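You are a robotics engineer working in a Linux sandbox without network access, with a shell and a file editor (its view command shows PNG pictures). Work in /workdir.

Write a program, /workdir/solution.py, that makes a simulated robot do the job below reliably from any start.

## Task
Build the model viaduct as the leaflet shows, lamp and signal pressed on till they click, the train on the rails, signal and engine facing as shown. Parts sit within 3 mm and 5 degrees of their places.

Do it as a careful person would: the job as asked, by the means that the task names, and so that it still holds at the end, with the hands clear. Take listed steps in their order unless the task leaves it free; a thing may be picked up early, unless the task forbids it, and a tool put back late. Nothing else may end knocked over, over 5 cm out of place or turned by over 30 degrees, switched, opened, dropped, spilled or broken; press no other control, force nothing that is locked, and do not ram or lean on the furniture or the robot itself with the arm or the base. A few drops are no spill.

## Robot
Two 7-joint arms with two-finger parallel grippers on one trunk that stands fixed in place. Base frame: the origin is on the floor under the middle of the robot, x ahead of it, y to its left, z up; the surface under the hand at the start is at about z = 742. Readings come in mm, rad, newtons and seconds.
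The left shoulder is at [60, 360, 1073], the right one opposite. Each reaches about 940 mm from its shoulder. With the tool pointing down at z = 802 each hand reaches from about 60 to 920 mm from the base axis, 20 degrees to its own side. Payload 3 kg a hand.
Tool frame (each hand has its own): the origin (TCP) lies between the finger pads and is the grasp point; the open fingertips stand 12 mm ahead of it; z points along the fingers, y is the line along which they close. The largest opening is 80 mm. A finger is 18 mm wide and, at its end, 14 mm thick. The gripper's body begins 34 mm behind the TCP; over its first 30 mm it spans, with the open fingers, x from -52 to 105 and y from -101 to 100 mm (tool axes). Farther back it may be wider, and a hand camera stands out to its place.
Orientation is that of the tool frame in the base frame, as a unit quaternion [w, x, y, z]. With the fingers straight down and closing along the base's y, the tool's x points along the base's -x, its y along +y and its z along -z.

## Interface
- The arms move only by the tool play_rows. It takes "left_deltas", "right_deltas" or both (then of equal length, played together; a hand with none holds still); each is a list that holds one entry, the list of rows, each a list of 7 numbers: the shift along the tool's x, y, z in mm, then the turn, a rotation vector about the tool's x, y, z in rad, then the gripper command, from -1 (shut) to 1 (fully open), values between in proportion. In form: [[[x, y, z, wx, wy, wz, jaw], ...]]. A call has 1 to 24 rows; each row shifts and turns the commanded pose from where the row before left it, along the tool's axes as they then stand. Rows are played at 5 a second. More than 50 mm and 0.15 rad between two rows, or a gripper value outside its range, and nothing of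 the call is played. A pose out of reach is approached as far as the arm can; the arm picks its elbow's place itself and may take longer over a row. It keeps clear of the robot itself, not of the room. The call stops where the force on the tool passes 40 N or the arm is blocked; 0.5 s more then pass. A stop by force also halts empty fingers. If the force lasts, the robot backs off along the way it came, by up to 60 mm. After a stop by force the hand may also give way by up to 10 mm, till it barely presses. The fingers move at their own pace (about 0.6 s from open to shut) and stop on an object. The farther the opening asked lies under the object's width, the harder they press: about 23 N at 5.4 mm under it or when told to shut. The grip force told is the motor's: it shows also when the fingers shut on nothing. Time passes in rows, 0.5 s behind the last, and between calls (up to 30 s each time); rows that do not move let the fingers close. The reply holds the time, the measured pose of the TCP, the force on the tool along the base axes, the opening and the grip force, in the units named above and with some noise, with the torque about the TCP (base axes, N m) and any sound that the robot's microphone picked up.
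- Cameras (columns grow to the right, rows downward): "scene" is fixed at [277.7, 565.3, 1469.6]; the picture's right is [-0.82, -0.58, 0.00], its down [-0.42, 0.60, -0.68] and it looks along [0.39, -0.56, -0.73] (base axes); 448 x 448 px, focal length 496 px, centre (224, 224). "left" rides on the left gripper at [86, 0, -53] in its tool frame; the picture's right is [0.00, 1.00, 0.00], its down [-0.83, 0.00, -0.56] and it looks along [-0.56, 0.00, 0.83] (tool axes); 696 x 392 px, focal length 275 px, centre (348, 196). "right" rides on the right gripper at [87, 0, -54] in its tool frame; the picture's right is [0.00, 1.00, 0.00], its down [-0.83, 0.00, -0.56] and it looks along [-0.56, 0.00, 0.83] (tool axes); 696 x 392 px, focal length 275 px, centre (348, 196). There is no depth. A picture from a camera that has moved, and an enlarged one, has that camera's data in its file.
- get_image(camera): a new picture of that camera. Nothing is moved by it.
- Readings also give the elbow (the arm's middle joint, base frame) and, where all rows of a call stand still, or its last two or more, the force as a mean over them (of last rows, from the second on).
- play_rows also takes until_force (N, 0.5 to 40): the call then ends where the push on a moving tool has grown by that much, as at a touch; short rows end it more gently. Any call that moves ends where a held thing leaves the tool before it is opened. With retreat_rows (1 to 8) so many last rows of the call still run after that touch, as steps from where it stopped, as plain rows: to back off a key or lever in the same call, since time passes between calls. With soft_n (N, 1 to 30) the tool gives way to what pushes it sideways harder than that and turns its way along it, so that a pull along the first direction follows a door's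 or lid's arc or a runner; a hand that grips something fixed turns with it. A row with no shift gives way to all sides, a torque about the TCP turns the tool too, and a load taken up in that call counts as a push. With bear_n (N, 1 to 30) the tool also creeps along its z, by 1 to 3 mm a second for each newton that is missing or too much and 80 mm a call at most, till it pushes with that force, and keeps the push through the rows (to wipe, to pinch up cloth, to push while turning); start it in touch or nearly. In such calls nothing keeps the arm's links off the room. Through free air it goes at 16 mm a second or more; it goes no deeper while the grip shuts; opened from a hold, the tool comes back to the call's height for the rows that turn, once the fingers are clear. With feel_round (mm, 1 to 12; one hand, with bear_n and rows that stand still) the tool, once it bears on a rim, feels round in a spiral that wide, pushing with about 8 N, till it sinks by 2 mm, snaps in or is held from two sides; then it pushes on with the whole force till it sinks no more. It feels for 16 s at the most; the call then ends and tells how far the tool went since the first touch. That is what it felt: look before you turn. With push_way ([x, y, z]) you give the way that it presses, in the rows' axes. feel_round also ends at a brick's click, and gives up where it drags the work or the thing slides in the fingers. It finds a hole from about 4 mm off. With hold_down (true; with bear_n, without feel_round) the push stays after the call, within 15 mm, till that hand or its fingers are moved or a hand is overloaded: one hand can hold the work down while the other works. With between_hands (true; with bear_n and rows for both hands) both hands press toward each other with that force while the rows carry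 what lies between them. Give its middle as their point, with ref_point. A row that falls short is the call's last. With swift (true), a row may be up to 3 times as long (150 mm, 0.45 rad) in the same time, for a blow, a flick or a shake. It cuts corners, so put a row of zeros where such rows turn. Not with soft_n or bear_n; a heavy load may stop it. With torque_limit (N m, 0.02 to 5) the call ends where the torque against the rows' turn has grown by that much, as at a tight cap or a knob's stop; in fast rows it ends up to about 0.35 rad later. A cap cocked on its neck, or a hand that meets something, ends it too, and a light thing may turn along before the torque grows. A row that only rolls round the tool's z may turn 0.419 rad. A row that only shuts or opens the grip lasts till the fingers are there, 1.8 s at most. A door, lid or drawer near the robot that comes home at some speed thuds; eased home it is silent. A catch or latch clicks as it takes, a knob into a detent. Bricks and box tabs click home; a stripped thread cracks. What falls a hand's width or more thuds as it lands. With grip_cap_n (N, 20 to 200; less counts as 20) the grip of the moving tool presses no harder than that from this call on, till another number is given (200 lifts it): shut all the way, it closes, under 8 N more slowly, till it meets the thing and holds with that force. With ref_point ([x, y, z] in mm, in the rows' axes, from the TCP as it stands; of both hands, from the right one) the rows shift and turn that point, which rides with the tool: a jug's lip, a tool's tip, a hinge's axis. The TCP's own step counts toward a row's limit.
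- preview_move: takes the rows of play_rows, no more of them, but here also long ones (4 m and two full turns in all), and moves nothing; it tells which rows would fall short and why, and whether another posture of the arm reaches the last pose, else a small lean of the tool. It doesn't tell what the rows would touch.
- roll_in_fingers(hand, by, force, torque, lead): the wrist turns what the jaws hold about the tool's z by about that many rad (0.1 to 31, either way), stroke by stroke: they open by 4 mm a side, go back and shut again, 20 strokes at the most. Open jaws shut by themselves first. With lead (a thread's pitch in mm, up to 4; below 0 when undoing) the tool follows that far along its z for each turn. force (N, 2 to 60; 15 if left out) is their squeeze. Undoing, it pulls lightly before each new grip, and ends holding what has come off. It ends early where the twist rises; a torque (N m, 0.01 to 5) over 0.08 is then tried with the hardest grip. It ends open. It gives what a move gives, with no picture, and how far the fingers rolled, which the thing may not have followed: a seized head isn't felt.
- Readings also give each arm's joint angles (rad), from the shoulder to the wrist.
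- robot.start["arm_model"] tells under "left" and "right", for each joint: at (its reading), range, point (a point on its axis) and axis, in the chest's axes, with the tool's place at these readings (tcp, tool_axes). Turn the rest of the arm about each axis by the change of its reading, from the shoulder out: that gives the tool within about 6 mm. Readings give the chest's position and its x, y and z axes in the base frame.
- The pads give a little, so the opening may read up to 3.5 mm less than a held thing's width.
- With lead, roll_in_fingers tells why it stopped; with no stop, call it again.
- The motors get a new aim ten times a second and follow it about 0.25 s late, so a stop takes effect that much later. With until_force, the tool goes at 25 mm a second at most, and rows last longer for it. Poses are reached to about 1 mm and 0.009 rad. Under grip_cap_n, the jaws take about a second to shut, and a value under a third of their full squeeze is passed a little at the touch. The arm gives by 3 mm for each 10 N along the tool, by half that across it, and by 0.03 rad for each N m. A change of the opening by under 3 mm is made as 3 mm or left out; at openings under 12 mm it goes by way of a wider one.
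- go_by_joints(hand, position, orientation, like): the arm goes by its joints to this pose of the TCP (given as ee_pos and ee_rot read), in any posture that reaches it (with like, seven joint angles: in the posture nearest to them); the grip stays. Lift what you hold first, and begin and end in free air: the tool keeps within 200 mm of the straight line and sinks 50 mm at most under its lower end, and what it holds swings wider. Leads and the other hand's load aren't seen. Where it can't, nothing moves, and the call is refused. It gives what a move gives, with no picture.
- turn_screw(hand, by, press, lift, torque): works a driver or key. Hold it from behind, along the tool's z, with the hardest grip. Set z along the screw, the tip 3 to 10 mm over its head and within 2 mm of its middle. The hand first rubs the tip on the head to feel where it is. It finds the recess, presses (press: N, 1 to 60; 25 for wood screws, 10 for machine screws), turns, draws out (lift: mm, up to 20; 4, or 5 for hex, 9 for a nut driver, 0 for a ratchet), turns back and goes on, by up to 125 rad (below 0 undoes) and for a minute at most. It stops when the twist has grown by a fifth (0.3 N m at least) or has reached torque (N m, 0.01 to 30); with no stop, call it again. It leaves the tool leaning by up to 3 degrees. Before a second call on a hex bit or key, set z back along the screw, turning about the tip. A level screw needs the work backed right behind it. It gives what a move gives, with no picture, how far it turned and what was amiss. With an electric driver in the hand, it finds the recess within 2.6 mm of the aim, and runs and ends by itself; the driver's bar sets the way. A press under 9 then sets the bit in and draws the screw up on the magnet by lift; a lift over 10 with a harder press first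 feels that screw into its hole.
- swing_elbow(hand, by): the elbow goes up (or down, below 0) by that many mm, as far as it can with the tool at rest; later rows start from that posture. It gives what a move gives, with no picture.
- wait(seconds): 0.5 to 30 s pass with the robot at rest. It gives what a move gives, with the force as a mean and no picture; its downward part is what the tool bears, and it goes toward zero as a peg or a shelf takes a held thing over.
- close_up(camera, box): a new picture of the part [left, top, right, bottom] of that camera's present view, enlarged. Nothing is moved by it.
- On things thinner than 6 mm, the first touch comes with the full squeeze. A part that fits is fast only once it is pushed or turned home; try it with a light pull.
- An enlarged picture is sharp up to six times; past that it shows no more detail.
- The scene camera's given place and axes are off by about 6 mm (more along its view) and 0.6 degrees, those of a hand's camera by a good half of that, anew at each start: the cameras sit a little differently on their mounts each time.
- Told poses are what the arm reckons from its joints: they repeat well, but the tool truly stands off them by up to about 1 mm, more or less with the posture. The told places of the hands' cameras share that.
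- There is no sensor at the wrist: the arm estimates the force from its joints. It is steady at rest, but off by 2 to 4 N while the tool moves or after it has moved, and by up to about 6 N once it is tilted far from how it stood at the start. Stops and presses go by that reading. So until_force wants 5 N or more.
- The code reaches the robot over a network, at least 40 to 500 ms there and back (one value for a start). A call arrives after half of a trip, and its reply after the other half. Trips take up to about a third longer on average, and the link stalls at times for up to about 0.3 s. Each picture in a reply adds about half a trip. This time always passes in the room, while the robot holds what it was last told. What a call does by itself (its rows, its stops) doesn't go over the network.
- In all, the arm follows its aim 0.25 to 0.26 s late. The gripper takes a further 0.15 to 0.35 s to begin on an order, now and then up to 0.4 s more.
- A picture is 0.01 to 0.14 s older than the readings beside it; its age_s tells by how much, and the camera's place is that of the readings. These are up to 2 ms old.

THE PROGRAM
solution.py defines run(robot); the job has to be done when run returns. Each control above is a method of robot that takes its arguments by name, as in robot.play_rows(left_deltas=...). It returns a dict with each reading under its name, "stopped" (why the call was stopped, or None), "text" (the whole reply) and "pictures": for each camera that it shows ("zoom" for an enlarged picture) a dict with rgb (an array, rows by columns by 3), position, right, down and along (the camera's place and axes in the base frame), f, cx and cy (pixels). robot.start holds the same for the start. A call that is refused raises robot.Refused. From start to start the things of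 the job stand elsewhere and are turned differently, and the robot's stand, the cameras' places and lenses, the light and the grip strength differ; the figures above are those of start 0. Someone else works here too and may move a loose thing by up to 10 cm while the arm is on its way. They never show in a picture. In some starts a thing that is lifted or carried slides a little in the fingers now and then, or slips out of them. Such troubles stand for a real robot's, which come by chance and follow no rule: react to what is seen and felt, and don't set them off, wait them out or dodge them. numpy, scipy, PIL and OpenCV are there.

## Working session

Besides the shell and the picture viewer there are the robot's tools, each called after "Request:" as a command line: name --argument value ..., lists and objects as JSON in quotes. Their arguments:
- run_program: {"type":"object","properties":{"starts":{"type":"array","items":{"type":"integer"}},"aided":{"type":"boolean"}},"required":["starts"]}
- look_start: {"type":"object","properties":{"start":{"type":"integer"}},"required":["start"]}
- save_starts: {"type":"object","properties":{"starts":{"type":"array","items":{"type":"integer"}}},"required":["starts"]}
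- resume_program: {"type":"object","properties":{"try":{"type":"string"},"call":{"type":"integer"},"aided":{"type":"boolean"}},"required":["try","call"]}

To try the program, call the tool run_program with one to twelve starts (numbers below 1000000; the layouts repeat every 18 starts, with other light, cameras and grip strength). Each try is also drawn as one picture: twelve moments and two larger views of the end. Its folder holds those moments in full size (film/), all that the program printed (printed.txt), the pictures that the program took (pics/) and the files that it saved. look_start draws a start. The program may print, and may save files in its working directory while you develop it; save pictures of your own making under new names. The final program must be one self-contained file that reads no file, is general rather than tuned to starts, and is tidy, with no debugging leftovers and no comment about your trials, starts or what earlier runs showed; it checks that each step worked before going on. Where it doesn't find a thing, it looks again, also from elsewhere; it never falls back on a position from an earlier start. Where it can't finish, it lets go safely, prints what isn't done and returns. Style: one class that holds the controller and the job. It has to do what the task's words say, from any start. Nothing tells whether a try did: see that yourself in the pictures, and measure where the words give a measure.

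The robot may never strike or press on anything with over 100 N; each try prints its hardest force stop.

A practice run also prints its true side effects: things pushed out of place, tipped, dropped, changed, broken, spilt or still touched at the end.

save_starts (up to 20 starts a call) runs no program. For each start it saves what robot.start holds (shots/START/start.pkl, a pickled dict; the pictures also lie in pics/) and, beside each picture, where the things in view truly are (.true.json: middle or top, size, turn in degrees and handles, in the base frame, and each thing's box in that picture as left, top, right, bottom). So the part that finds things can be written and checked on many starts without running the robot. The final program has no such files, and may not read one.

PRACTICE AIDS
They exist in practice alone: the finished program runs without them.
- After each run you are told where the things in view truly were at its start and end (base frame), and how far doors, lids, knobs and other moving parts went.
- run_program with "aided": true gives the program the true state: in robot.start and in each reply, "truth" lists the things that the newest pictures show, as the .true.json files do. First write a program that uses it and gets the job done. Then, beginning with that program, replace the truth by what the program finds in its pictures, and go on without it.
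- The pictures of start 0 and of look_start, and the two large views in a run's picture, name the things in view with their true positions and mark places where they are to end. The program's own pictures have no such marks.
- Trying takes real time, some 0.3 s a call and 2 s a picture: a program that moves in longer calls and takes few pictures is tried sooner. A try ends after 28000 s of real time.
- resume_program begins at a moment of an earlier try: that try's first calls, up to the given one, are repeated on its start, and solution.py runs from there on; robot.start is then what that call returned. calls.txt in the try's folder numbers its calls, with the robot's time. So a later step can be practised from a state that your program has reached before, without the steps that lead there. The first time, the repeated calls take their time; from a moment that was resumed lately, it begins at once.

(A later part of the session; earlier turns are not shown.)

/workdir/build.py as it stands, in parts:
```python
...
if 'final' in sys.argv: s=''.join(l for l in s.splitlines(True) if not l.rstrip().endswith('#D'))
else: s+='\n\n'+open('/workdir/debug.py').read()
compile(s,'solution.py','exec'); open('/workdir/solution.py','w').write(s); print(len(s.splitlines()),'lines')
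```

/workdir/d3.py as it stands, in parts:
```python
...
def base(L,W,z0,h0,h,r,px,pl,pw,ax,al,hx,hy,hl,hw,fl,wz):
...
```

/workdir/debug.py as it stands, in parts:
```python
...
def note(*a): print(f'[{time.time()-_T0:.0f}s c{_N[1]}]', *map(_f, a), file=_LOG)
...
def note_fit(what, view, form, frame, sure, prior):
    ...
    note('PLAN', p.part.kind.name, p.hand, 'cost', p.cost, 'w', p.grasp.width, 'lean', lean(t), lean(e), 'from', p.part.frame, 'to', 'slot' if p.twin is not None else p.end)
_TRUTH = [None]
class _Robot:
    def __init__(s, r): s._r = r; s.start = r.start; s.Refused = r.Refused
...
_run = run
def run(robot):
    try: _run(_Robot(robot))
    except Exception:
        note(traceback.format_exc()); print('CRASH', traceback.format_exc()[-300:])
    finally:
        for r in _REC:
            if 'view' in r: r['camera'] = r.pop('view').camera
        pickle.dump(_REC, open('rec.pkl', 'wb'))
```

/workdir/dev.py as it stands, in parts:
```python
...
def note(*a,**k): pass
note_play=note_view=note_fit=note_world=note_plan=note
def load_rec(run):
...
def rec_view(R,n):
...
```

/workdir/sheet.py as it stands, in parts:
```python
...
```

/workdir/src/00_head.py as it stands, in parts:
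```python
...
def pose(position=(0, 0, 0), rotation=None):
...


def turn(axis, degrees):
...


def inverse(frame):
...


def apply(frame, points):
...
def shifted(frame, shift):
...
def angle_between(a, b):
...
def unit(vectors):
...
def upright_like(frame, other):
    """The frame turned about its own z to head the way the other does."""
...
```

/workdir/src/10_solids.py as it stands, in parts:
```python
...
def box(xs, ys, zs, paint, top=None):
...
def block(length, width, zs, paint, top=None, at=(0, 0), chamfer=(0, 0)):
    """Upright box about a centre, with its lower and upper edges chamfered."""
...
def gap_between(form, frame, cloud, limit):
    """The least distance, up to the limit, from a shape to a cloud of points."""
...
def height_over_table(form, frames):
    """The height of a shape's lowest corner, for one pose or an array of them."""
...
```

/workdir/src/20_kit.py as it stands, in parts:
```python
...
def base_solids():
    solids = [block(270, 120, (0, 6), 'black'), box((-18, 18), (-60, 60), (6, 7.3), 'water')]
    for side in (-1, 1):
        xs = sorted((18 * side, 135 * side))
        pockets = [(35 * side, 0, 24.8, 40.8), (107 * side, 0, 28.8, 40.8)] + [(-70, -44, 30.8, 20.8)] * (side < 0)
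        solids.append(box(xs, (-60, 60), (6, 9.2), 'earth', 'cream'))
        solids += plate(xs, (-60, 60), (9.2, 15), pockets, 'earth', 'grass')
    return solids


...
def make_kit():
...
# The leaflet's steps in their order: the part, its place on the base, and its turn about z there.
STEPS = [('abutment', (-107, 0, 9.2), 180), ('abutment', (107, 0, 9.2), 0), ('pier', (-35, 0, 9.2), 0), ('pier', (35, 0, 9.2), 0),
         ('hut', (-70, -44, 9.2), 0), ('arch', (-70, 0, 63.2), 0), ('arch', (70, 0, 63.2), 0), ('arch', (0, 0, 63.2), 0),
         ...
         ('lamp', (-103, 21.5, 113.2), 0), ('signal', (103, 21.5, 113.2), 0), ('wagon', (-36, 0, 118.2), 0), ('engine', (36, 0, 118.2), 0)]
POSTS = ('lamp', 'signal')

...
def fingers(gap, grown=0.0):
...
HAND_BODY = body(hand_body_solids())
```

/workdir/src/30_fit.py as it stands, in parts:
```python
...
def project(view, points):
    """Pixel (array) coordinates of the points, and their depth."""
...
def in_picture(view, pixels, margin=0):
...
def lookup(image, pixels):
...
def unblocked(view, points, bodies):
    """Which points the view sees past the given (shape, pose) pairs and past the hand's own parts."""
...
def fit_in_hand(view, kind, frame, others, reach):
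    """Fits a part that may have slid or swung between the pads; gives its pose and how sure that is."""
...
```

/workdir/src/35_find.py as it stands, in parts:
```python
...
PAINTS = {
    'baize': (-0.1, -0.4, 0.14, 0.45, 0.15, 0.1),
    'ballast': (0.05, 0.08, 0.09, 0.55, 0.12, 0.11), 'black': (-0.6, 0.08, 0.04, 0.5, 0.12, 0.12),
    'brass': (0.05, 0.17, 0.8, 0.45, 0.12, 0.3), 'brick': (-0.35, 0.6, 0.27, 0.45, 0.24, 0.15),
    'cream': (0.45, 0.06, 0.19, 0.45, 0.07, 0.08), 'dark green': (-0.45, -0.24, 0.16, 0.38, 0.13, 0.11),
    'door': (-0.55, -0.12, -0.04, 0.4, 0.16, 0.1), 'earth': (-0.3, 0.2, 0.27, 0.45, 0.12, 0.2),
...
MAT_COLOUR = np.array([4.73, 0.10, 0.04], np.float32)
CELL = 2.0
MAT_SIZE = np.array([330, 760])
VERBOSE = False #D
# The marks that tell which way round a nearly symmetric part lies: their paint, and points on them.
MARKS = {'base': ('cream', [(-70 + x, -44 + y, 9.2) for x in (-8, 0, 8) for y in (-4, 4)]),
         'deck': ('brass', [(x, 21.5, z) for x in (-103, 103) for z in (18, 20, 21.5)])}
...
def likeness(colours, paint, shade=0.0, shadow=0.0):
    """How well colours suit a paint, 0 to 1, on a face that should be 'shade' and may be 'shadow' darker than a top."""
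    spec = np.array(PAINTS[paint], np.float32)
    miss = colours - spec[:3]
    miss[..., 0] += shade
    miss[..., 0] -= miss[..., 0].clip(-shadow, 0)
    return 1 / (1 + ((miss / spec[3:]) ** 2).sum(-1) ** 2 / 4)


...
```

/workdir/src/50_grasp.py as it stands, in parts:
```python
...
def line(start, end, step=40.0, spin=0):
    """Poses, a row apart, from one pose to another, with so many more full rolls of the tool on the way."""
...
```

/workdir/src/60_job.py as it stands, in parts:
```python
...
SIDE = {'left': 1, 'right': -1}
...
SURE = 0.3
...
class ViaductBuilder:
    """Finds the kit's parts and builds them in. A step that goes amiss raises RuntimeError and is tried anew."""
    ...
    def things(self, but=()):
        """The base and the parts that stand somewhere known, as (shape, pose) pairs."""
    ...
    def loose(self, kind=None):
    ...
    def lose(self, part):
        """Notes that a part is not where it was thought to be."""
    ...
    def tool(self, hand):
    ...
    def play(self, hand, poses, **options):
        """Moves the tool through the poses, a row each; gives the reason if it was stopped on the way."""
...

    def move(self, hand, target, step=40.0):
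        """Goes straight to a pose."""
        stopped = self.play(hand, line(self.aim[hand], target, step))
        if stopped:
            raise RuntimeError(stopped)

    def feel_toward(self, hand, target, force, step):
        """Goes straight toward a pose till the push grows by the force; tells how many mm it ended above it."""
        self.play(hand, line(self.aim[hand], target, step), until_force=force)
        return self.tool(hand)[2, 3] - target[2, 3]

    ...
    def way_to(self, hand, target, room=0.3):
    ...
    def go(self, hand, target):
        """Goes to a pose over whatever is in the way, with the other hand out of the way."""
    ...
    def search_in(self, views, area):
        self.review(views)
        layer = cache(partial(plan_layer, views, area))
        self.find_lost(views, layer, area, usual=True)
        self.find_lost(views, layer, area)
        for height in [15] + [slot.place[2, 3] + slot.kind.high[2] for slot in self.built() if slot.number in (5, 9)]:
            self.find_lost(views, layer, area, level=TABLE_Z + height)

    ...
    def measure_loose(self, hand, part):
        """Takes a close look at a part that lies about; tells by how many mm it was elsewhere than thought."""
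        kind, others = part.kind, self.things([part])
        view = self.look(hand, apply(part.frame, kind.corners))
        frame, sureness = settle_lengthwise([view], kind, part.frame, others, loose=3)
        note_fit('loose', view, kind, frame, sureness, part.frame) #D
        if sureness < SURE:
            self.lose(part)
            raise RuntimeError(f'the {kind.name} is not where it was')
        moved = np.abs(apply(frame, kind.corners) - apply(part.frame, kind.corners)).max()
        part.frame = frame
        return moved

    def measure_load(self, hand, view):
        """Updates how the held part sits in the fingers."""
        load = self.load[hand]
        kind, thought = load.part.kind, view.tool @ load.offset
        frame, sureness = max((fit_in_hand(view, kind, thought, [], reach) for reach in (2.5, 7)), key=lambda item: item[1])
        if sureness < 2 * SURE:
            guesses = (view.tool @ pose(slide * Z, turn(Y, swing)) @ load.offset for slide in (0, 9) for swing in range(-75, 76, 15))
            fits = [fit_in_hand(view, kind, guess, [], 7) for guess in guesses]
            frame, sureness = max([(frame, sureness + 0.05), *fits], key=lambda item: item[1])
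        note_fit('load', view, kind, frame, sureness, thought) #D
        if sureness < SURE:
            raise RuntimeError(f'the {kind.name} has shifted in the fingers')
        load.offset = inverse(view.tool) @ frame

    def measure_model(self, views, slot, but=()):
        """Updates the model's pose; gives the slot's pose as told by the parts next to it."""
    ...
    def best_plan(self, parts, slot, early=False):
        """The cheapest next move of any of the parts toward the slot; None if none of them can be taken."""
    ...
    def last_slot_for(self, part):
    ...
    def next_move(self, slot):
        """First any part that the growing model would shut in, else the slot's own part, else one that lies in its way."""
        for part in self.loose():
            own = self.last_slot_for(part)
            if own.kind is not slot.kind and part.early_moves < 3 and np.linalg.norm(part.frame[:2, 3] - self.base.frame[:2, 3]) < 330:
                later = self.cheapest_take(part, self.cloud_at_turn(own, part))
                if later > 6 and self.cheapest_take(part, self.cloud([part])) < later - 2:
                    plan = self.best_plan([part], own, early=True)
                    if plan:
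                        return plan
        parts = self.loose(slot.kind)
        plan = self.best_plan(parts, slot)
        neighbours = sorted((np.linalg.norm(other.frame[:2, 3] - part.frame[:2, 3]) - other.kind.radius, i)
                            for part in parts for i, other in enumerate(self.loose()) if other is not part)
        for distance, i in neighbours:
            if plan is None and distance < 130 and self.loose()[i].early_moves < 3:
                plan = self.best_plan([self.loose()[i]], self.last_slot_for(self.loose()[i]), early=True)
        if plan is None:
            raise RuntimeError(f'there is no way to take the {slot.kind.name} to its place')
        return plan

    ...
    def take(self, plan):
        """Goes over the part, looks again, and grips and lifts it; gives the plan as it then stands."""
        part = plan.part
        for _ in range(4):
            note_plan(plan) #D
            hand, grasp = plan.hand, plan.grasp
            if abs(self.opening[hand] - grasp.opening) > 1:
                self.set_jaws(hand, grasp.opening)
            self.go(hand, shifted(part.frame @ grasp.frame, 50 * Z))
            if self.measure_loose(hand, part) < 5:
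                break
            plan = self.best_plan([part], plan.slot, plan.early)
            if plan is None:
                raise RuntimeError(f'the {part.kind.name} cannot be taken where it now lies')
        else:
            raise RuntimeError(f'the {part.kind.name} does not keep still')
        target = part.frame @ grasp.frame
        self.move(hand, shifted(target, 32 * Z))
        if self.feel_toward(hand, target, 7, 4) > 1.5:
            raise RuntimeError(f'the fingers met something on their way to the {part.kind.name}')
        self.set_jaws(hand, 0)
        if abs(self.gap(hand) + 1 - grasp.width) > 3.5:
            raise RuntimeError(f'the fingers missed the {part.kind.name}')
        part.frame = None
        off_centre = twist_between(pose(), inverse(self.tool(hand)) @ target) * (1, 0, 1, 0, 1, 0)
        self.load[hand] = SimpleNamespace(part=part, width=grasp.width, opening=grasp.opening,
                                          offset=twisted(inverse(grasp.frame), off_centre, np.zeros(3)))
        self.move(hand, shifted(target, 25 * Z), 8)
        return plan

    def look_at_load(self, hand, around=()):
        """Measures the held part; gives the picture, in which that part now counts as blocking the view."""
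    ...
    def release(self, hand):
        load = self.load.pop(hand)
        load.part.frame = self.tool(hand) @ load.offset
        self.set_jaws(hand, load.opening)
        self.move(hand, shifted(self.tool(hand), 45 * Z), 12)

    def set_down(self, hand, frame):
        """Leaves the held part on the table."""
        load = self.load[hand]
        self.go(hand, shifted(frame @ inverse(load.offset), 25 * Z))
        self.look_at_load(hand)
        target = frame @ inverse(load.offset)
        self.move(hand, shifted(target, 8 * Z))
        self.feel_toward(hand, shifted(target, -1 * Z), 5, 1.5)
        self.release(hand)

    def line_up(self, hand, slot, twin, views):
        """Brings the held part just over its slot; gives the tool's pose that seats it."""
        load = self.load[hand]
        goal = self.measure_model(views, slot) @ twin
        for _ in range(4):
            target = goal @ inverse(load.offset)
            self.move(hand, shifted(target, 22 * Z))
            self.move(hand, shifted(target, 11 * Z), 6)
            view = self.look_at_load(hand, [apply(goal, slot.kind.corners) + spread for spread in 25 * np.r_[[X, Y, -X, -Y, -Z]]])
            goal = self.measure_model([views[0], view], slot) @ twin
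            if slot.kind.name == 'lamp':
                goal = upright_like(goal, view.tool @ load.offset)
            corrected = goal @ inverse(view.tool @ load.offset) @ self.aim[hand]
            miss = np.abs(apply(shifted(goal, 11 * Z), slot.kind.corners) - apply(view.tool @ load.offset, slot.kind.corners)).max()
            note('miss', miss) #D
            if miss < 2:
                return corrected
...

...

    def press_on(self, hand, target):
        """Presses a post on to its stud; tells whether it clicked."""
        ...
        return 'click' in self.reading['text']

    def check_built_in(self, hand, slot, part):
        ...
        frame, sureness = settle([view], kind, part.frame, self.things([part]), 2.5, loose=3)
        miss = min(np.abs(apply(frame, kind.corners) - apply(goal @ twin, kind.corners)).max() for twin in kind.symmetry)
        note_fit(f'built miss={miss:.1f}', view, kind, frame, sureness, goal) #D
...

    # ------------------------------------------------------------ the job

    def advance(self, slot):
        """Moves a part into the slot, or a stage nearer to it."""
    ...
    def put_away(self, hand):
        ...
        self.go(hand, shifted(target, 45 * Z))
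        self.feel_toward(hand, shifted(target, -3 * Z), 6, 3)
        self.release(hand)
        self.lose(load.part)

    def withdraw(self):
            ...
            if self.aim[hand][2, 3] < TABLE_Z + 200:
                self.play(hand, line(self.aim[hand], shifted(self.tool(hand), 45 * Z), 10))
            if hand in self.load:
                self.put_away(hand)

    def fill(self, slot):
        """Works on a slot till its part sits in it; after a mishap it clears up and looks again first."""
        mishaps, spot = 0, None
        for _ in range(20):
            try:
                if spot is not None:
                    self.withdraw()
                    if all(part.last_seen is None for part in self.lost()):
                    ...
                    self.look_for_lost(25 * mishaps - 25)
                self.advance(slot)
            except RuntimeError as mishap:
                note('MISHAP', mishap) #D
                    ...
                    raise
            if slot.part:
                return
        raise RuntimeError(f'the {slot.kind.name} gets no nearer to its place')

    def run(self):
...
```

View /workdir/v/fit.png

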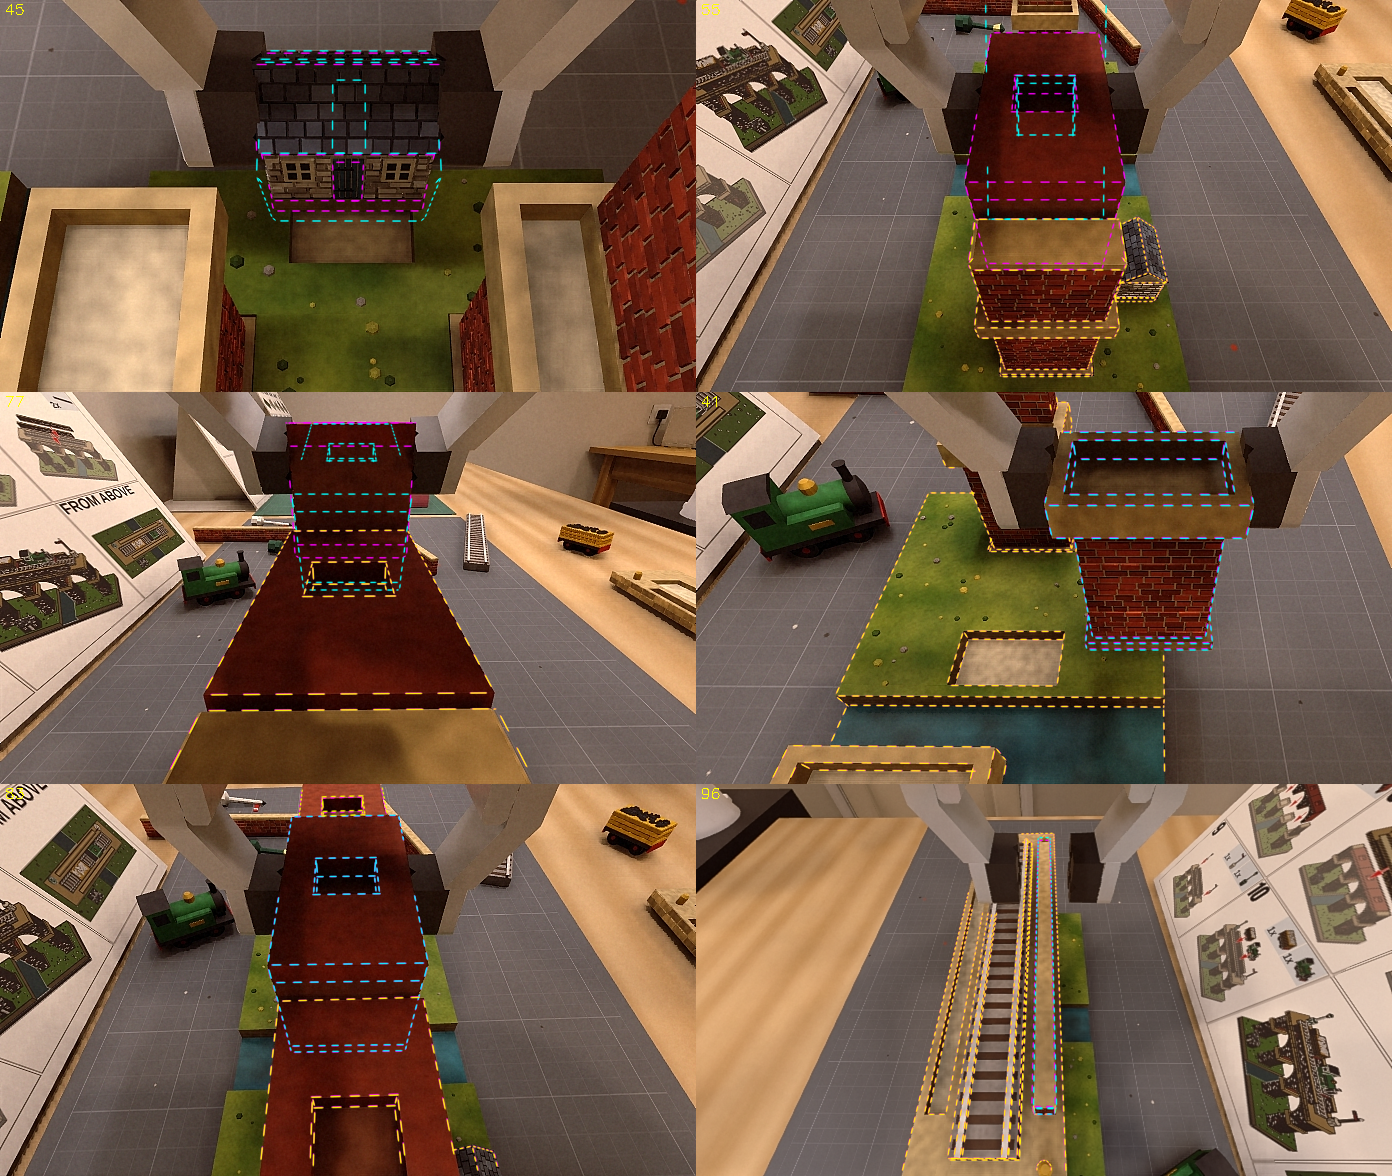

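```bash
cd /workdir; export OMP_NUM_THREADS=1; cat > t_col.py <<'E'
from dev import *
K=make_kit()
for run in sys.argv[1:]:
  R=load_rec(run); acc={}
  for r in R:
    if r['what'].split()[0] in ('load','loose','built') and np.abs(r['frame']-r['prior']).max()<3:
        v=rec_view(R,r['n']); k=K[r['name']]; T=r['frame']
        P=apply(T,k.faces.points); N=k.faces.normals@T[:3,:3].T; px=project(v,P)[0]
        seen=((unit(v.camera[:3,3]-P)*N).sum(1)>.25)&in_picture(v,px,2); seen[seen]=unblocked(v,P[seen],[(k,T)])
        for p in set(k.faces.paints[seen]):
            c=seen&(k.faces.paints==p)
            if c.sum()<5: continue
            col=lookup(v.colours,px[c]); shade=.3*(1-N[c,2].clip(0)); sh=(1-np.linalg.norm(P[c]-v.tool[:3,3],axis=1)/200).clip(0)
            acc.setdefault((p,r['name'],r['what'].split()[0]=='load'),[]).append([*np.median(col,0),likeness(col,p,shade,sh).mean()])
  for key in sorted(acc): a=np.array(acc[key]); print(key,len(a),a.mean(0),'min',a[:,3].min().round(2),PAINTS[key[0]][:3])
E
python t_col.py 011_start0
```

```text
('ballast', 'track', False) 2 [-0.11  0.11  0.14  0.76] min 0.75 (0.05, 0.08, 0.09)
('ballast', 'track', True) 2 [-0.5   0.16  0.14  0.68] min 0.67 (0.05, 0.08, 0.09)
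('black', 'wagon', False) 1 [-0.9   0.16  0.05  0.94] min 0.94 (-0.6, 0.08, 0.04)
('black', 'wagon', True) 1 [-0.93  0.24  0.15  0.34] min 0.34 (-0.6, 0.08, 0.04)
('brick', 'abutment', False) 4 [-0.67  0.69  0.21  0.87] min 0.83 (-0.35, 0.6, 0.27)
('brick', 'abutment', True) 5 [-0.75  0.7   0.25  0.9 ] min 0.87 (-0.35, 0.6, 0.27)
('brick', 'arch', False) 9 [-0.53  0.55  0.34  0.89] min 0.72 (-0.35, 0.6, 0.27)
('brick', 'arch', True) 8 [-0.71  0.59  0.34  0.83] min 0.73 (-0.35, 0.6, 0.27)
('brick', 'parapet', True) 24 [-0.68  0.67  0.28  0.9 ] min 0.74 (-0.35, 0.6, 0.27)
('brick', 'pier', False) 5 [-0.76  0.73  0.22  0.81] min 0.77 (-0.35, 0.6, 0.27)
('brick', 'pier', True) 5 [-0.86  0.7   0.24  0.84] min 0.78 (-0.35, 0.6, 0.27)
('cream', 'abutment', False) 4 [-0.09  0.11  0.27  0.54] min 0.11 (0.45, 0.06, 0.19)
('cream', 'abutment', True) 5 [-0.51  0.19  0.32  0.1 ] min 0.06 (0.45, 0.06, 0.19)
('cream', 'deck', False) 3 [0.27 0.08 0.21 0.92] min 0.88 (0.45, 0.06, 0.19)
('cream', 'deck', True) 3 [0.03 0.09 0.24 0.69] min 0.64 (0.45, 0.06, 0.19)
('cream', 'pier', False) 5 [0.16 0.1  0.27 0.57] min 0.23 (0.45, 0.06, 0.19)
('cream', 'pier', True) 5 [-0.73  0.23  0.32  0.08] min 0.06 (0.45, 0.06, 0.19)
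('door', 'hut', False) 3 [-0.8  -0.09 -0.04  0.67] min 0.62 (-0.55, -0.12, -0.04)
('door', 'hut', True) 2 [-1.12 -0.03  0.04  0.7 ] min 0.65 (-0.55, -0.12, -0.04)
('earth', 'hut', False) 3 [-0.53  0.1   0.32  0.65] min 0.17 (-0.3, 0.2, 0.27)
('earth', 'hut', True) 2 [-0.95  0.28  0.31  0.93] min 0.9 (-0.3, 0.2, 0.27)
('load', 'wagon', False) 1 [-0.43  0.24  0.64  0.83] min 0.83 (-0.3, 0.2, 0.6)
('load', 'wagon', True) 1 [-0.91  0.23  0.27  0.77] min 0.77 (-0.3, 0.2, 0.6)
('red', 'arch', False) 8 [-0.46  0.69  0.29  0.96] min 0.94 (-0.25, 0.72, 0.25)
('red', 'arch', True) 7 [-0.88  0.67  0.19  0.91] min 0.86 (-0.25, 0.72, 0.25)
('slate', 'hut', False) 3 [-0.46  0.05 -0.01  0.44] min 0.22 (-0.2, -0.03, -0.06)
('slate', 'hut', True) 2 [-0.8   0.08 -0.02  0.37] min 0.35 (-0.2, -0.03, -0.06)
('steel', 'track', False) 2 [0.28 0.04 0.06 0.91] min 0.87 (0.5, 0.0, 0.03)
('steel', 'track', True) 2 [0.1  0.05 0.05 0.81] min 0.8 (0.5, 0.0, 0.03)
('stone', 'abutment', False) 4 [-0.02  0.16  0.43  0.75] min 0.61 (0.35, 0.13, 0.33)
('stone', 'abutment', True) 5 [-0.41  0.21  0.45  0.5 ] min 0.36 (0.35, 0.13, 0.33)
('stone', 'arch', False) 9 [-0.26  0.27  0.41  0.51] min 0.0 (0.35, 0.13, 0.33)
('stone', 'arch', True) 8 [-0.3   0.27  0.46  0.47] min 0.0 (0.35, 0.13, 0.33)
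('stone', 'deck', False) 3 [0.25 0.13 0.33 0.96] min 0.95 (0.35, 0.13, 0.33)
('stone', 'deck', True) 3 [-0.11  0.16  0.38  0.8 ] min 0.72 (0.35, 0.13, 0.33)
('stone', 'parapet', False) 8 [0.24 0.14 0.35 0.94] min 0.87 (0.35, 0.13, 0.33)
('stone', 'parapet', True) 36 [-0.06  0.16  0.4   0.8 ] min 0.68 (0.35, 0.13, 0.33)
('stone', 'pier', False) 5 [-0.13  0.19  0.44  0.56] min 0.47 (0.35, 0.13, 0.33)
('stone', 'pier', True) 5 [-0.51  0.25  0.47  0.32] min 0.29 (0.35, 0.13, 0.33)
('wall', 'hut', False) 3 [-0.18  0.08  0.13  0.76] min 0.74 (0.1, 0.09, 0.14)
('wall', 'hut', True) 2 [-0.67  0.16  0.22  0.71] min 0.67 (0.1, 0.09, 0.14)
('yellow', 'wagon', False) 1 [-0.29  0.28  0.99  0.8 ] min 0.8 (-0.05, 0.27, 1.05)
('yellow', 'wagon', True) 1 [-0.32  0.34  1.17  0.8 ] min 0.8 (-0.05, 0.27, 1.05)
```

```bash
cd /workdir; tail -1 runs/011_start0/log.txt | cut -c1-80; python - <<'E'
p='src/20_kit.py'; s=open(p).read()
s=s.replace("block(270, 120, (0, 6), 'black'), box((-18, 18), (-60, 60), (6, 7.3), 'water')","block(270, 120, (0, 7), 'black'), box((-18, 18), (-60, 60), (7, 8.2), 'water')")
s=s.replace("(6, 9.2), 'earth', 'cream'","(7, 10), 'earth', 'cream'").replace("(9.2, 15), pockets","(10, 16), pockets")
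a=s.index("STEPS = ["); b=s.index("POSTS = (")
s=s[:a]+'''STEPS = [('abutment', (-107, 0, 10), 180), ('abutment', (107, 0, 10), 0), ('pier', (-35, 0, 10), 0), ('pier', (35, 0, 10), 0),
         ('hut', (-70, -44, 10), 0), ('arch', (-70, 0, 64), 0), ('arch', (70, 0, 64), 0), ('arch', (0, 0, 64), 0),
         ('deck', (0, 0, 99), 0), ('track', (0, 0, 110), 0), ('parapet', (0, 21.5, 110), 0), ('parapet', (0, -21.5, 110), 0),
         ('lamp', (-103, 21.5, 114), 0), ('signal', (103, 21.5, 114), 0), ('wagon', (-36, 0, 120), 0), ('engine', (36, 0, 120), 0)]
'''+s[b:]
open(p,'w').write(s)
p='src/35_find.py'; s=open(p).read()
s=s.replace("-44 + y, 9.2)","-44 + y, 10)")
s=s.replace("    miss[..., 0] -= miss[..., 0].clip(-shadow, 0)\n","    miss -= miss[..., :1].clip(-np.reshape(shadow, (-1, 1)), 0) * SHADOW_TINT\n")
s=s.replace("CELL = 2.0\n","SHADOW_TINT = np.array([1, -0.12, -0.1], np.float32)\nCELL = 2.0\n")
open(p,'w').write(s)

p='src/60_job.py'; s=open(p).read()
a=s.index("    def move(self, hand"); b=s.index("    def feel_toward")
s=s[:a]+'''    def move(self, hand, *targets):
        """Goes slowly and straight through a few poses near to things; any touch is a mishap."""
        stops = [self.aim[hand], *targets]
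        stopped = self.play(hand, [tool for a, b in zip(stops, stops[1:]) for tool in line(a, b, 8)], until_force=10)
        if stopped:
            raise RuntimeError('the hand met something')

    def rise(self, hand, height):
        self.play(hand, line(self.aim[hand], shifted(self.aim[hand], height * Z), 10))

'''+s[b:]
s=s.replace('''        frame, sureness = max((fit_in_hand(view, kind, thought, [], reach) for reach in (2.5, 7)), key=lambda item: item[1])
        if sureness < 2 * SURE:
''','''        frame, sureness = fit_in_hand(view, kind, thought, self.things(), 2.5)
        guesses = [thought]
        if sureness < 1.5 * SURE:
''')
s=s.replace('''            guesses = (view.tool @ pose(slide * Z, turn(Y, swing)) @ load.offset for slide in (0, 9) for swing in range(-75, 76, 15))
            fits = [fit_in_hand(view, kind, guess, [], 7) for guess in guesses]
            frame, sureness = max([(frame, sureness + 0.05), *fits], key=lambda item: item[1])
''','''            guesses += [view.tool @ pose(slide * Z, turn(Y, swing)) @ load.offset for slide in (0, 9) for swing in range(-75, 76, 15)]
        fits = [(frame, sureness), *(fit_in_hand(view, kind, guess, self.things(), 7) for guess in guesses)]
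        frame, sureness = max(fits, key=lambda item: item[1] - min(0.25, 0.02 * farthest_apart(kind, item[0], thought)))
''')
s=s.replace("        moved = np.abs(apply(frame, kind.corners) - apply(part.frame, kind.corners)).max()\n","        moved = farthest_apart(kind, frame, part.frame)\n")
s=s.replace("for height in [15] +","for height in [self.base.kind.high[2]] +")
s=s.replace('''        self.move(hand, shifted(target, 32 * Z))
        if self.feel_toward(hand, target, 7, 4) > 1.5:
            raise RuntimeError(f'the fingers met something on their way to the {part.kind.name}')
''','''        self.move(hand, shifted(target, 35 * Z))
        if self.feel_toward(hand, target, 7, 5) > 2:
            raise RuntimeError(f'the fingers met something on their way to the {part.kind.name}')
''')
s=s.replace("        self.move(hand, shifted(target, 25 * Z), 8)\n","        self.rise(hand, 25)\n")
s=s.replace("        self.move(hand, shifted(self.tool(hand), 45 * Z), 12)\n","        self.rise(hand, 45)\n")
s=s.replace("self.feel_toward(hand, shifted(target, -1 * Z), 5, 1.5)","self.feel_toward(hand, shifted(target, -2.5 * Z), 5, 1.5)")
a=s.index("    def line_up("); b=s.index("    def press_on")
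s=s[:a]+'''    def line_up(self, hand, slot, twin, views, height):
        """Brings the held part to a height just over its slot; gives the tool's pose that seats it."""
        load = self.load[hand]
        goal = self.base.frame @ slot.place @ twin
        for _ in range(4):
            target = shifted(goal @ inverse(load.offset), height * Z)
            self.move(hand, shifted(target, max(0, self.aim[hand][2, 3] - target[2, 3] - 8) * Z), target)
            view = self.look_at_load(hand, [apply(goal, slot.kind.corners) + spread for spread in 25 * np.r_[[X, Y, -X, -Y, -Z]]])
            held = view.tool @ load.offset
            goal = self.measure_model([*views, view], slot) @ twin
            if slot.kind.name == 'lamp':
                goal = upright_like(goal, held)
            miss = farthest_apart(slot.kind, shifted(goal, height * Z), held)
            note('miss', miss) #D
            if miss < 2.5:
                return goal @ inverse(held) @ self.aim[hand]
        raise RuntimeError(f'the {slot.kind.name} will not line up')

    def seat(self, hand, slot, twin, views, height):
        """Lowers the held part into its slot from a height at which it is clear of the model; tells whether it went in."""
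        target = self.line_up(hand, slot, twin, views, height)
        self.move(hand, shifted(target, (height - 1.5) * Z))
        if slot.kind.name in POSTS:
            return self.press_on(hand, target)
        return self.feel_toward(hand, shifted(target, -2.5 * Z), 7, 1.5) < 2.2

    def build_in(self, hand, slot, twin):
        """Carries the held part to its slot, seats it and lets go."""
        load, cloud = self.load[hand], self.cloud()
        goal = self.base.frame @ slot.place @ twin
        height = next((rise for rise in range(11, 60, 2) if gap_between(slot.kind, shifted(goal, rise * Z), cloud, 4) >= 4), 60)
        over = shifted(goal @ inverse(load.offset), (height + 18) * Z)
        beside = [shifted(over, side * 55 * over[:3, 1]) for side in (1, -1)]
        beside.sort(key=lambda tool: np.linalg.norm(tool[:2, 3] - (60, 360 * SIDE[hand])))
        self.go(hand, next((tool for tool in beside if self.way_to(hand, tool, 10)), over))
        views = [self.look_at_load(hand, [apply(goal, 1.5 * slot.kind.corners) - 40 * Z])]
        self.go(hand, shifted(self.measure_model(views, slot) @ twin @ inverse(load.offset), (height + 12) * Z))
        for _ in range(3):
            if self.seat(hand, slot, twin, views, height):
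                self.release(hand)
                return self.check_built_in(hand, slot, load.part)
            self.rise(hand, height)
        raise RuntimeError(f'the {slot.kind.name} does not go in')

'''+s[b:]
a=s.index("        miss = min(np.abs(apply(frame, kind.corners) - apply(goal @ twin"); b=s.index("    # ------------------------------------------------------------ the job")
s=s[:a]+'''        note_fit('built', view, kind, frame, sureness, min((goal @ twin for twin in kind.symmetry), key=partial(angle_between, frame))) #D
        part.frame = frame
        if sureness < SURE:
            self.lose(part)
        if sureness < SURE or not sits_at(kind, frame, goal):
            raise RuntimeError(f'the {kind.name} does not sit right')
        slot.part, part.slot, part.frame = part, slot, self.base.frame @ slot.place

'''+s[b:]
s=s.replace('''        self.feel_toward(hand, shifted(target, -3 * Z), 6, 3)
''','''        spare = min(height_over_table(form, target) for form in (HAND_BODY, fingers(load.opening)))
        self.feel_toward(hand, shifted(target, -min(spare, 20) * Z), 6, 3)
''')
s=s.replace("                self.play(hand, line(self.aim[hand], shifted(self.tool(hand), 45 * Z), 10))\n","                self.rise(hand, 45)\n")
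s=s.replace('''        parts = self.loose(slot.kind)
        plan = self.best_plan(parts, slot)
''','''        parts, goal = self.loose(slot.kind), self.base.frame @ slot.place
        for part in self.loose():
            if gap_between(slot.kind, goal, apply(part.frame, part.kind.skin), 3) < 3:
                plan = self.best_plan([part], slot if part.kind is slot.kind else self.last_slot_for(part), part.kind is not slot.kind)
                if plan:
                    return plan
                raise RuntimeError(f'the {part.kind.name} is in the way')
        plan = self.best_plan(parts, slot)
''')
s=s.replace("                self.advance(slot)\n            except","                note_state(self) #D\n                self.advance(slot)\n            except")
s=s.replace('''        mishaps, spot = 0, None
        for _ in range(20):
''','''        mishaps, spot = 0, None
        for _ in range(20):
            if slot.part:
                return
''').replace('''                    raise
            if slot.part:
                return
''','''                    raise
''')
open(p,'w').write(s)

p='src/10_solids.py'; s=open(p).read()
s=s.rstrip('\n')+'''


def farthest_apart(form, a, b):
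    """How far any corner of a shape lies apart in two poses."""
    return np.linalg.norm(apply(a, form.corners) - apply(b, form.corners), axis=1).max()


def sits_at(kind, frame, goal):
    """Whether a part sits well within the job's bounds of a pose, or of one that looks the same."""
    if kind.name == 'lamp':
        goal = upright_like(goal, frame)
    near = np.linalg.norm(apply(frame, kind.centre) - apply(goal, kind.centre)) < 2.5
    return near and min(angle_between(frame, goal @ twin) for twin in kind.symmetry) < 4
'''
open(p,'w').write(s)

p='debug.py'; s=open(p).read()
s=s.replace("_TRUTH = [None]\n",'''def note_state(self):
    start = {k: v for k, v in self.robot.start.items() if k not in ('pictures', 'truth')}
    start['pictures'] = {c: {**p, 'rgb': p['rgb'].shape} for c, p in self.robot.start['pictures'].items()}
    st = {k: getattr(self, k) for k in ('aim', 'opening', 'mount', 'mount_error', 'parked', 'mat', 'fixtures')}
    st.update(start=start, base=self.base.frame, parts=[(p.frame, p.slot and p.slot.number, p.last_seen, p.early_moves) for p in self.parts], reading={k: v for k, v in self.reading.items() if k not in ('pictures', 'truth')})
    _REC.append(dict(what='state', call=_N[1], blob=pickle.dumps(st))); note('state')
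def _restore(robot):
    import base64, zlib
    st = pickle.loads(zlib.decompress(base64.b64decode(_STATE[1]))); _N[1] = _STATE[0]
    robot.start = st.pop('start')
    for p in robot.start['pictures'].values(): p['rgb'] = np.zeros(p['rgb'], np.uint8)
    self = ViaductBuilder(robot); self.base.frame = st.pop('base')
    for p, (frame, slot, seen, early) in zip(self.parts, st.pop('parts')):
        p.frame, p.last_seen, p.early_moves = frame, seen, early
        if slot is not None: p.slot = self.slots[slot]; p.slot.part = p
    vars(self).update(st); self.survey = lambda: None
    self.run()
_STATE = None
_TRUTH = [None]
''')
s=s.replace("try: _run(_Robot(robot))","try: (_restore if _STATE else _run)(_Robot(robot))")
open(p,'w').write(s)
p='build.py'; s=open(p).read()
s=s.replace("compile(s,","""if 'resume' in sys.argv:
    import pickle,zlib,base64
    R=pickle.load(open(glob.glob(f'/workdir/runs/{sys.argv[2]}*/rec.pkl')[0],'rb')); r=[r for r in R if r['what']=='state' and r['call']<=int(sys.argv[3])][-1]
    s=s.replace('_STATE = None',f"_STATE = ({r['call']}, {base64.b64encode(zlib.compress(r['blob']))!r})"); print('resume at call',r['call'])
compile(s,""")
open(p,'w').write(s)
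p='dev.py'; s=open(p).read()
s=s.replace("note_play=note_view","note_state=note_play=note_view")
open(p,'w').write(s)
E
python build.py; export OMP_NUM_THREADS=1; python t_col.py 011_start0 | grep -E "cream|stone|slate|black"; head -5 runs/011_start0/calls.txt | cut -c1-150; tail -2 runs/011_start0/calls.txt | cut -c1-150
```

```text
[1409s c647]  play r 14  t=1324 [ 380.9 -479.9 1061. ] err [0.9 0.1 1. ] 0.23 F 
1823 lines
('black', 'wagon', False) 1 [-0.9   0.16  0.05  0.95] min 0.95 (-0.6, 0.08, 0.04)
('black', 'wagon', True) 1 [-0.93  0.24  0.15  0.35] min 0.35 (-0.6, 0.08, 0.04)
('cream', 'abutment', False) 4 [-0.09  0.11  0.27  0.79] min 0.53 (0.45, 0.06, 0.19)
('cream', 'abutment', True) 5 [-0.51  0.19  0.32  0.75] min 0.6 (0.45, 0.06, 0.19)
('cream', 'deck', False) 3 [0.27 0.08 0.21 0.96] min 0.94 (0.45, 0.06, 0.19)
('cream', 'deck', True) 3 [0.03 0.09 0.24 0.87] min 0.86 (0.45, 0.06, 0.19)
('cream', 'pier', False) 5 [0.16 0.1  0.27 0.79] min 0.53 (0.45, 0.06, 0.19)
('cream', 'pier', True) 5 [-0.73  0.23  0.32  0.53] min 0.45 (0.45, 0.06, 0.19)
('slate', 'hut', False) 3 [-0.46  0.05 -0.01  0.64] min 0.58 (-0.2, -0.03, -0.06)
('slate', 'hut', True) 2 [-0.8   0.08 -0.02  0.76] min 0.75 (-0.2, -0.03, -0.06)
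('stone', 'abutment', False) 4 [-0.02  0.16  0.43  0.85] min 0.75 (0.35, 0.13, 0.33)
('stone', 'abutment', True) 5 [-0.41  0.21  0.45  0.82] min 0.79 (0.35, 0.13, 0.33)
('stone', 'arch', False) 9 [-0.26  0.27  0.41  0.69] min 0.0 (0.35, 0.13, 0.33)
('stone', 'arch', True) 8 [-0.3   0.27  0.46  0.64] min 0.0 (0.35, 0.13, 0.33)
('stone', 'deck', False) 3 [0.25 0.13 0.33 0.98] min 0.98 (0.35, 0.13, 0.33)
('stone', 'deck', True) 3 [-0.11  0.16  0.38  0.96] min 0.95 (0.35, 0.13, 0.33)
('stone', 'parapet', False) 8 [0.24 0.14 0.35 0.98] min 0.96 (0.35, 0.13, 0.33)
('stone', 'parapet', True) 36 [-0.06  0.16  0.4   0.94] min 0.87 (0.35, 0.13, 0.33)
('stone', 'pier', False) 5 [-0.13  0.19  0.44  0.71] min 0.6 (0.35, 0.13, 0.33)
('stone', 'pier', True) 5 [-0.51  0.25  0.47  0.69] min 0.65 (0.35, 0.13, 0.33)
1 2.8 s play_rows
2 4.8 s play_rows
3 4.8 s get_image
4 11.1 s play_rows
5 11.2 s close_up
646 1321.0 s play_rows
647 1324.4 s play_rows
```

Request:
run_program --starts '[0,2,3]' --aided true

```text
start 0: the program ran to its end; ended at 1079 s after 513 calls; force stops 0; side effects: none; picture: runs/012_start0/film.png
truly, at the start (base frame, mm): scenic river base middle [643.0, -15.0, 750.0], turned -90.0 degrees; tall brick abutment middle [797.0, 299.0, 789.0], turned 100.0 degrees; brick pier middle [609.0, 278.0, 771.0], turned -57.0 degrees; long brick parapet middle [586.0, -254.0, 751.0], turned -73.0 degrees; tall brick abutment middle [744.0, 169.0, 789.0], turned 107.0 degrees; brick pier middle [754.0, 53.0, 771.0], turned -85.0 degrees; long brick parapet middle [750.0, -282.0, 751.0], turned -3.0 degrees; brick arch middle [463.0, 289.0, 762.0], turned 89.0 degrees; brick arch middle [462.0, 199.0, 761.0], turned 165.0 degrees; brick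 arch middle [663.0, 199.0, 762.0], turned 60.0 degrees; viaduct deck middle [528.0, -16.0, 753.0], turned -95.0 degrees; railway track middle [486.0, -277.0, 748.0], turned -108.0 degrees; model steam engine middle [751.0, -131.0, 762.0], turned -152.0 degrees; model coal wagon middle [741.0, -65.0, 756.0], turned -110.0 degrees; model lineside hut middle [585.0, 182.0, 757.0], turned 4.0 degrees; model lamp post middle [708.0, -238.0, 748.0], turned 172.0 degrees
truly, at the end (base frame, mm): scenic river base middle [643.0, -15.0, 750.0], turned -90.0 degrees; tall brick abutment middle [530.0, -119.0, 789.0], turned -60.0 degrees; brick pier middle [609.0, 278.0, 771.0], turned -57.0 degrees; long brick parapet middle [586.0, -254.0, 751.0], turned -73.0 degrees; tall brick abutment middle [643.0, 91.0, 799.0], turned 90.0 degrees; brick pier middle [754.0, 53.0, 771.0], turned -85.0 degrees; long brick parapet middle [750.0, -282.0, 751.0], turned -3.0 degrees; brick arch middle [463.0, 289.0, 762.0], turned 89.0 degrees; brick arch middle [462.0, 199.0, 761.0], turned 165.0 degrees; brick arch middle [663.0, 199.0, 762.0], turned 60.0 degrees; viaduct deck middle [379.0, -31.0, 751.0], turned -90.0 degrees; railway track middle [486.0, -277.0, 748.0], turned -108.0 degrees; model steam engine middle [751.0, -131.0, 762.0], turned -152.0 degrees; model coal wagon middle [377.0, -239.0, 754.0], turned -60.0 degrees; model lineside hut middle [585.0, 182.0, 757.0], turned 4.0 degrees; model lamp post middle [708.0, -238.0, 748.0], turned 172.0 degrees
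Gave up: the abutment does not go in. Not built in: abutment, pier, pier, hut, arch, arch, arch, deck, track, parapet, parapet, lamp, signal, wagon, engine

start 2: the program ran to its end; ended at 791 s after 363 calls; force stops 0; side effects: none; picture: runs/012_start2/film.png
truly, at the start (base frame, mm): scenic river base middle [743.0, -65.0, 750.0], turned -90.0 degrees; tall brick abutment middle [773.0, 170.0, 789.0], turned 5.0 degrees; brick pier middle [840.0, 78.0, 771.0], turned -19.0 degrees; long brick parapet middle [651.0, -338.0, 751.0], turned -89.0 degrees; tall brick abutment middle [867.0, 197.0, 789.0], turned 7.0 degrees; brick pier middle [907.0, 275.0, 771.0], turned 17.0 degrees; long brick parapet middle [686.0, -303.0, 751.0], turned -95.0 degrees; brick arch middle [683.0, 235.0, 762.0], turned -77.0 degrees; brick arch middle [562.0, 117.0, 761.0], turned -124.0 degrees; brick arch middle [785.0, 260.0, 762.0], turned 49.0 degrees; viaduct deck middle [559.0, -52.0, 752.0], turned -135.0 degrees; railway track middle [603.0, -325.0, 748.0], turned -91.0 degrees; model steam engine middle [851.0, -194.0, 762.0], turned 66.0 degrees; model coal wagon middle [783.0, -250.0, 756.0], turned 129.0 degrees; model lineside hut middle [677.0, 143.0, 757.0], turned -13.0 degrees; model lamp post middle [834.0, -293.0, 748.0], turned 86.0 degrees
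truly, at the end (base frame, mm): scenic river base middle [741.0, -65.0, 750.0], turned -89.0 degrees; tall brick abutment middle [452.0, 209.0, 787.0], turned 150.0 degrees; brick pier middle [840.0, 78.0, 771.0], turned -19.0 degrees; long brick parapet middle [651.0, -338.0, 751.0], turned -89.0 degrees; tall brick abutment middle [867.0, 197.0, 789.0], turned 7.0 degrees; brick pier middle [907.0, 275.0, 771.0], turned 17.0 degrees; long brick parapet middle [686.0, -303.0, 751.0], turned -95.0 degrees; brick arch middle [683.0, 235.0, 762.0], turned -77.0 degrees; brick arch middle [562.0, 117.0, 761.0], turned -124.0 degrees; brick arch middle [785.0, 260.0, 762.0], turned 49.0 degrees; viaduct deck middle [559.0, -52.0, 752.0], turned -135.0 degrees; railway track middle [603.0, -325.0, 748.0], turned -91.0 degrees; model steam engine middle [452.0, 0.0, 760.0], turned 0.0 degrees; model coal wagon middle [783.0, -250.0, 756.0], turned 129.0 degrees; model lineside hut middle [677.0, 143.0, 757.0], turned -13.0 degrees; model lamp post middle [834.0, -293.0, 748.0], turned 86.0 degrees
Gave up: the abutment does not go in. Not built in: abutment, abutment, pier, pier, hut, arch, arch, arch, deck, track, parapet, parapet, lamp, signal, wagon, engine

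start 3: the program ran to its end; ended at 857 s after 360 calls; force stops 0; side effects: none; picture: runs/012_start3/film.png
truly, at the start (base frame, mm): scenic river base middle [671.0, -27.0, 750.0], turned -73.0 degrees; tall brick abutment middle [697.0, 276.0, 789.0], turned 68.0 degrees; brick pier middle [607.0, 200.0, 771.0], turned -82.0 degrees; long brick parapet middle [633.0, -287.0, 751.0], turned -90.0 degrees; tall brick abutment middle [609.0, 273.0, 789.0], turned -108.0 degrees; brick pier middle [681.0, 210.0, 771.0], turned 140.0 degrees; long brick parapet middle [587.0, -336.0, 751.0], turned -93.0 degrees; brick arch middle [473.0, 300.0, 762.0], turned -67.0 degrees; brick arch middle [508.0, 200.0, 762.0], turned -92.0 degrees; brick arch middle [605.0, 336.0, 762.0], turned 176.0 degrees; viaduct deck middle [525.0, -91.0, 753.0], turned -89.0 degrees; railway track middle [472.0, -326.0, 748.0], turned 129.0 degrees; model steam engine middle [702.0, -245.0, 762.0], turned 148.0 degrees; model coal wagon middle [760.0, -372.0, 756.0], turned 115.0 degrees; model lineside hut middle [513.0, 95.0, 757.0], turned -22.0 degrees; model lamp post middle [710.0, -303.0, 748.0], turned 53.0 degrees
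truly, at the end (base frame, mm): scenic river base middle [671.0, -28.0, 750.0], turned -72.0 degrees; tall brick abutment middle [379.0, -91.0, 755.0], turned 120.0 degrees; brick pier middle [607.0, 200.0, 771.0], turned -82.0 degrees; long brick parapet middle [633.0, -287.0, 751.0], turned -90.0 degrees; tall brick abutment middle [513.0, 51.0, 764.0], turned -76.0 degrees; brick pier middle [681.0, 210.0, 771.0], turned 140.0 degrees; long brick parapet middle [587.0, -336.0, 751.0], turned -93.0 degrees; brick arch middle [473.0, 300.0, 762.0], turned -67.0 degrees; brick arch middle [508.0, 200.0, 762.0], turned -92.0 degrees; brick arch middle [605.0, 336.0, 762.0], turned 176.0 degrees; viaduct deck middle [525.0, -91.0, 753.0], turned -89.0 degrees; railway track middle [472.0, -326.0, 748.0], turned 129.0 degrees; model steam engine middle [702.0, -245.0, 762.0], turned 148.0 degrees; model coal wagon middle [760.0, -372.0, 756.0], turned 115.0 degrees; model lineside hut middle [506.0, 107.0, 757.0], turned -17.0 degrees; model lamp post middle [710.0, -303.0, 748.0], turned 53.0 degrees
Gave up: the abutment does not go in. Not built in: abutment, abutment, pier, pier, hut, arch, arch, arch, deck, track, parapet, parapet, lamp, signal, wagon, engine
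```

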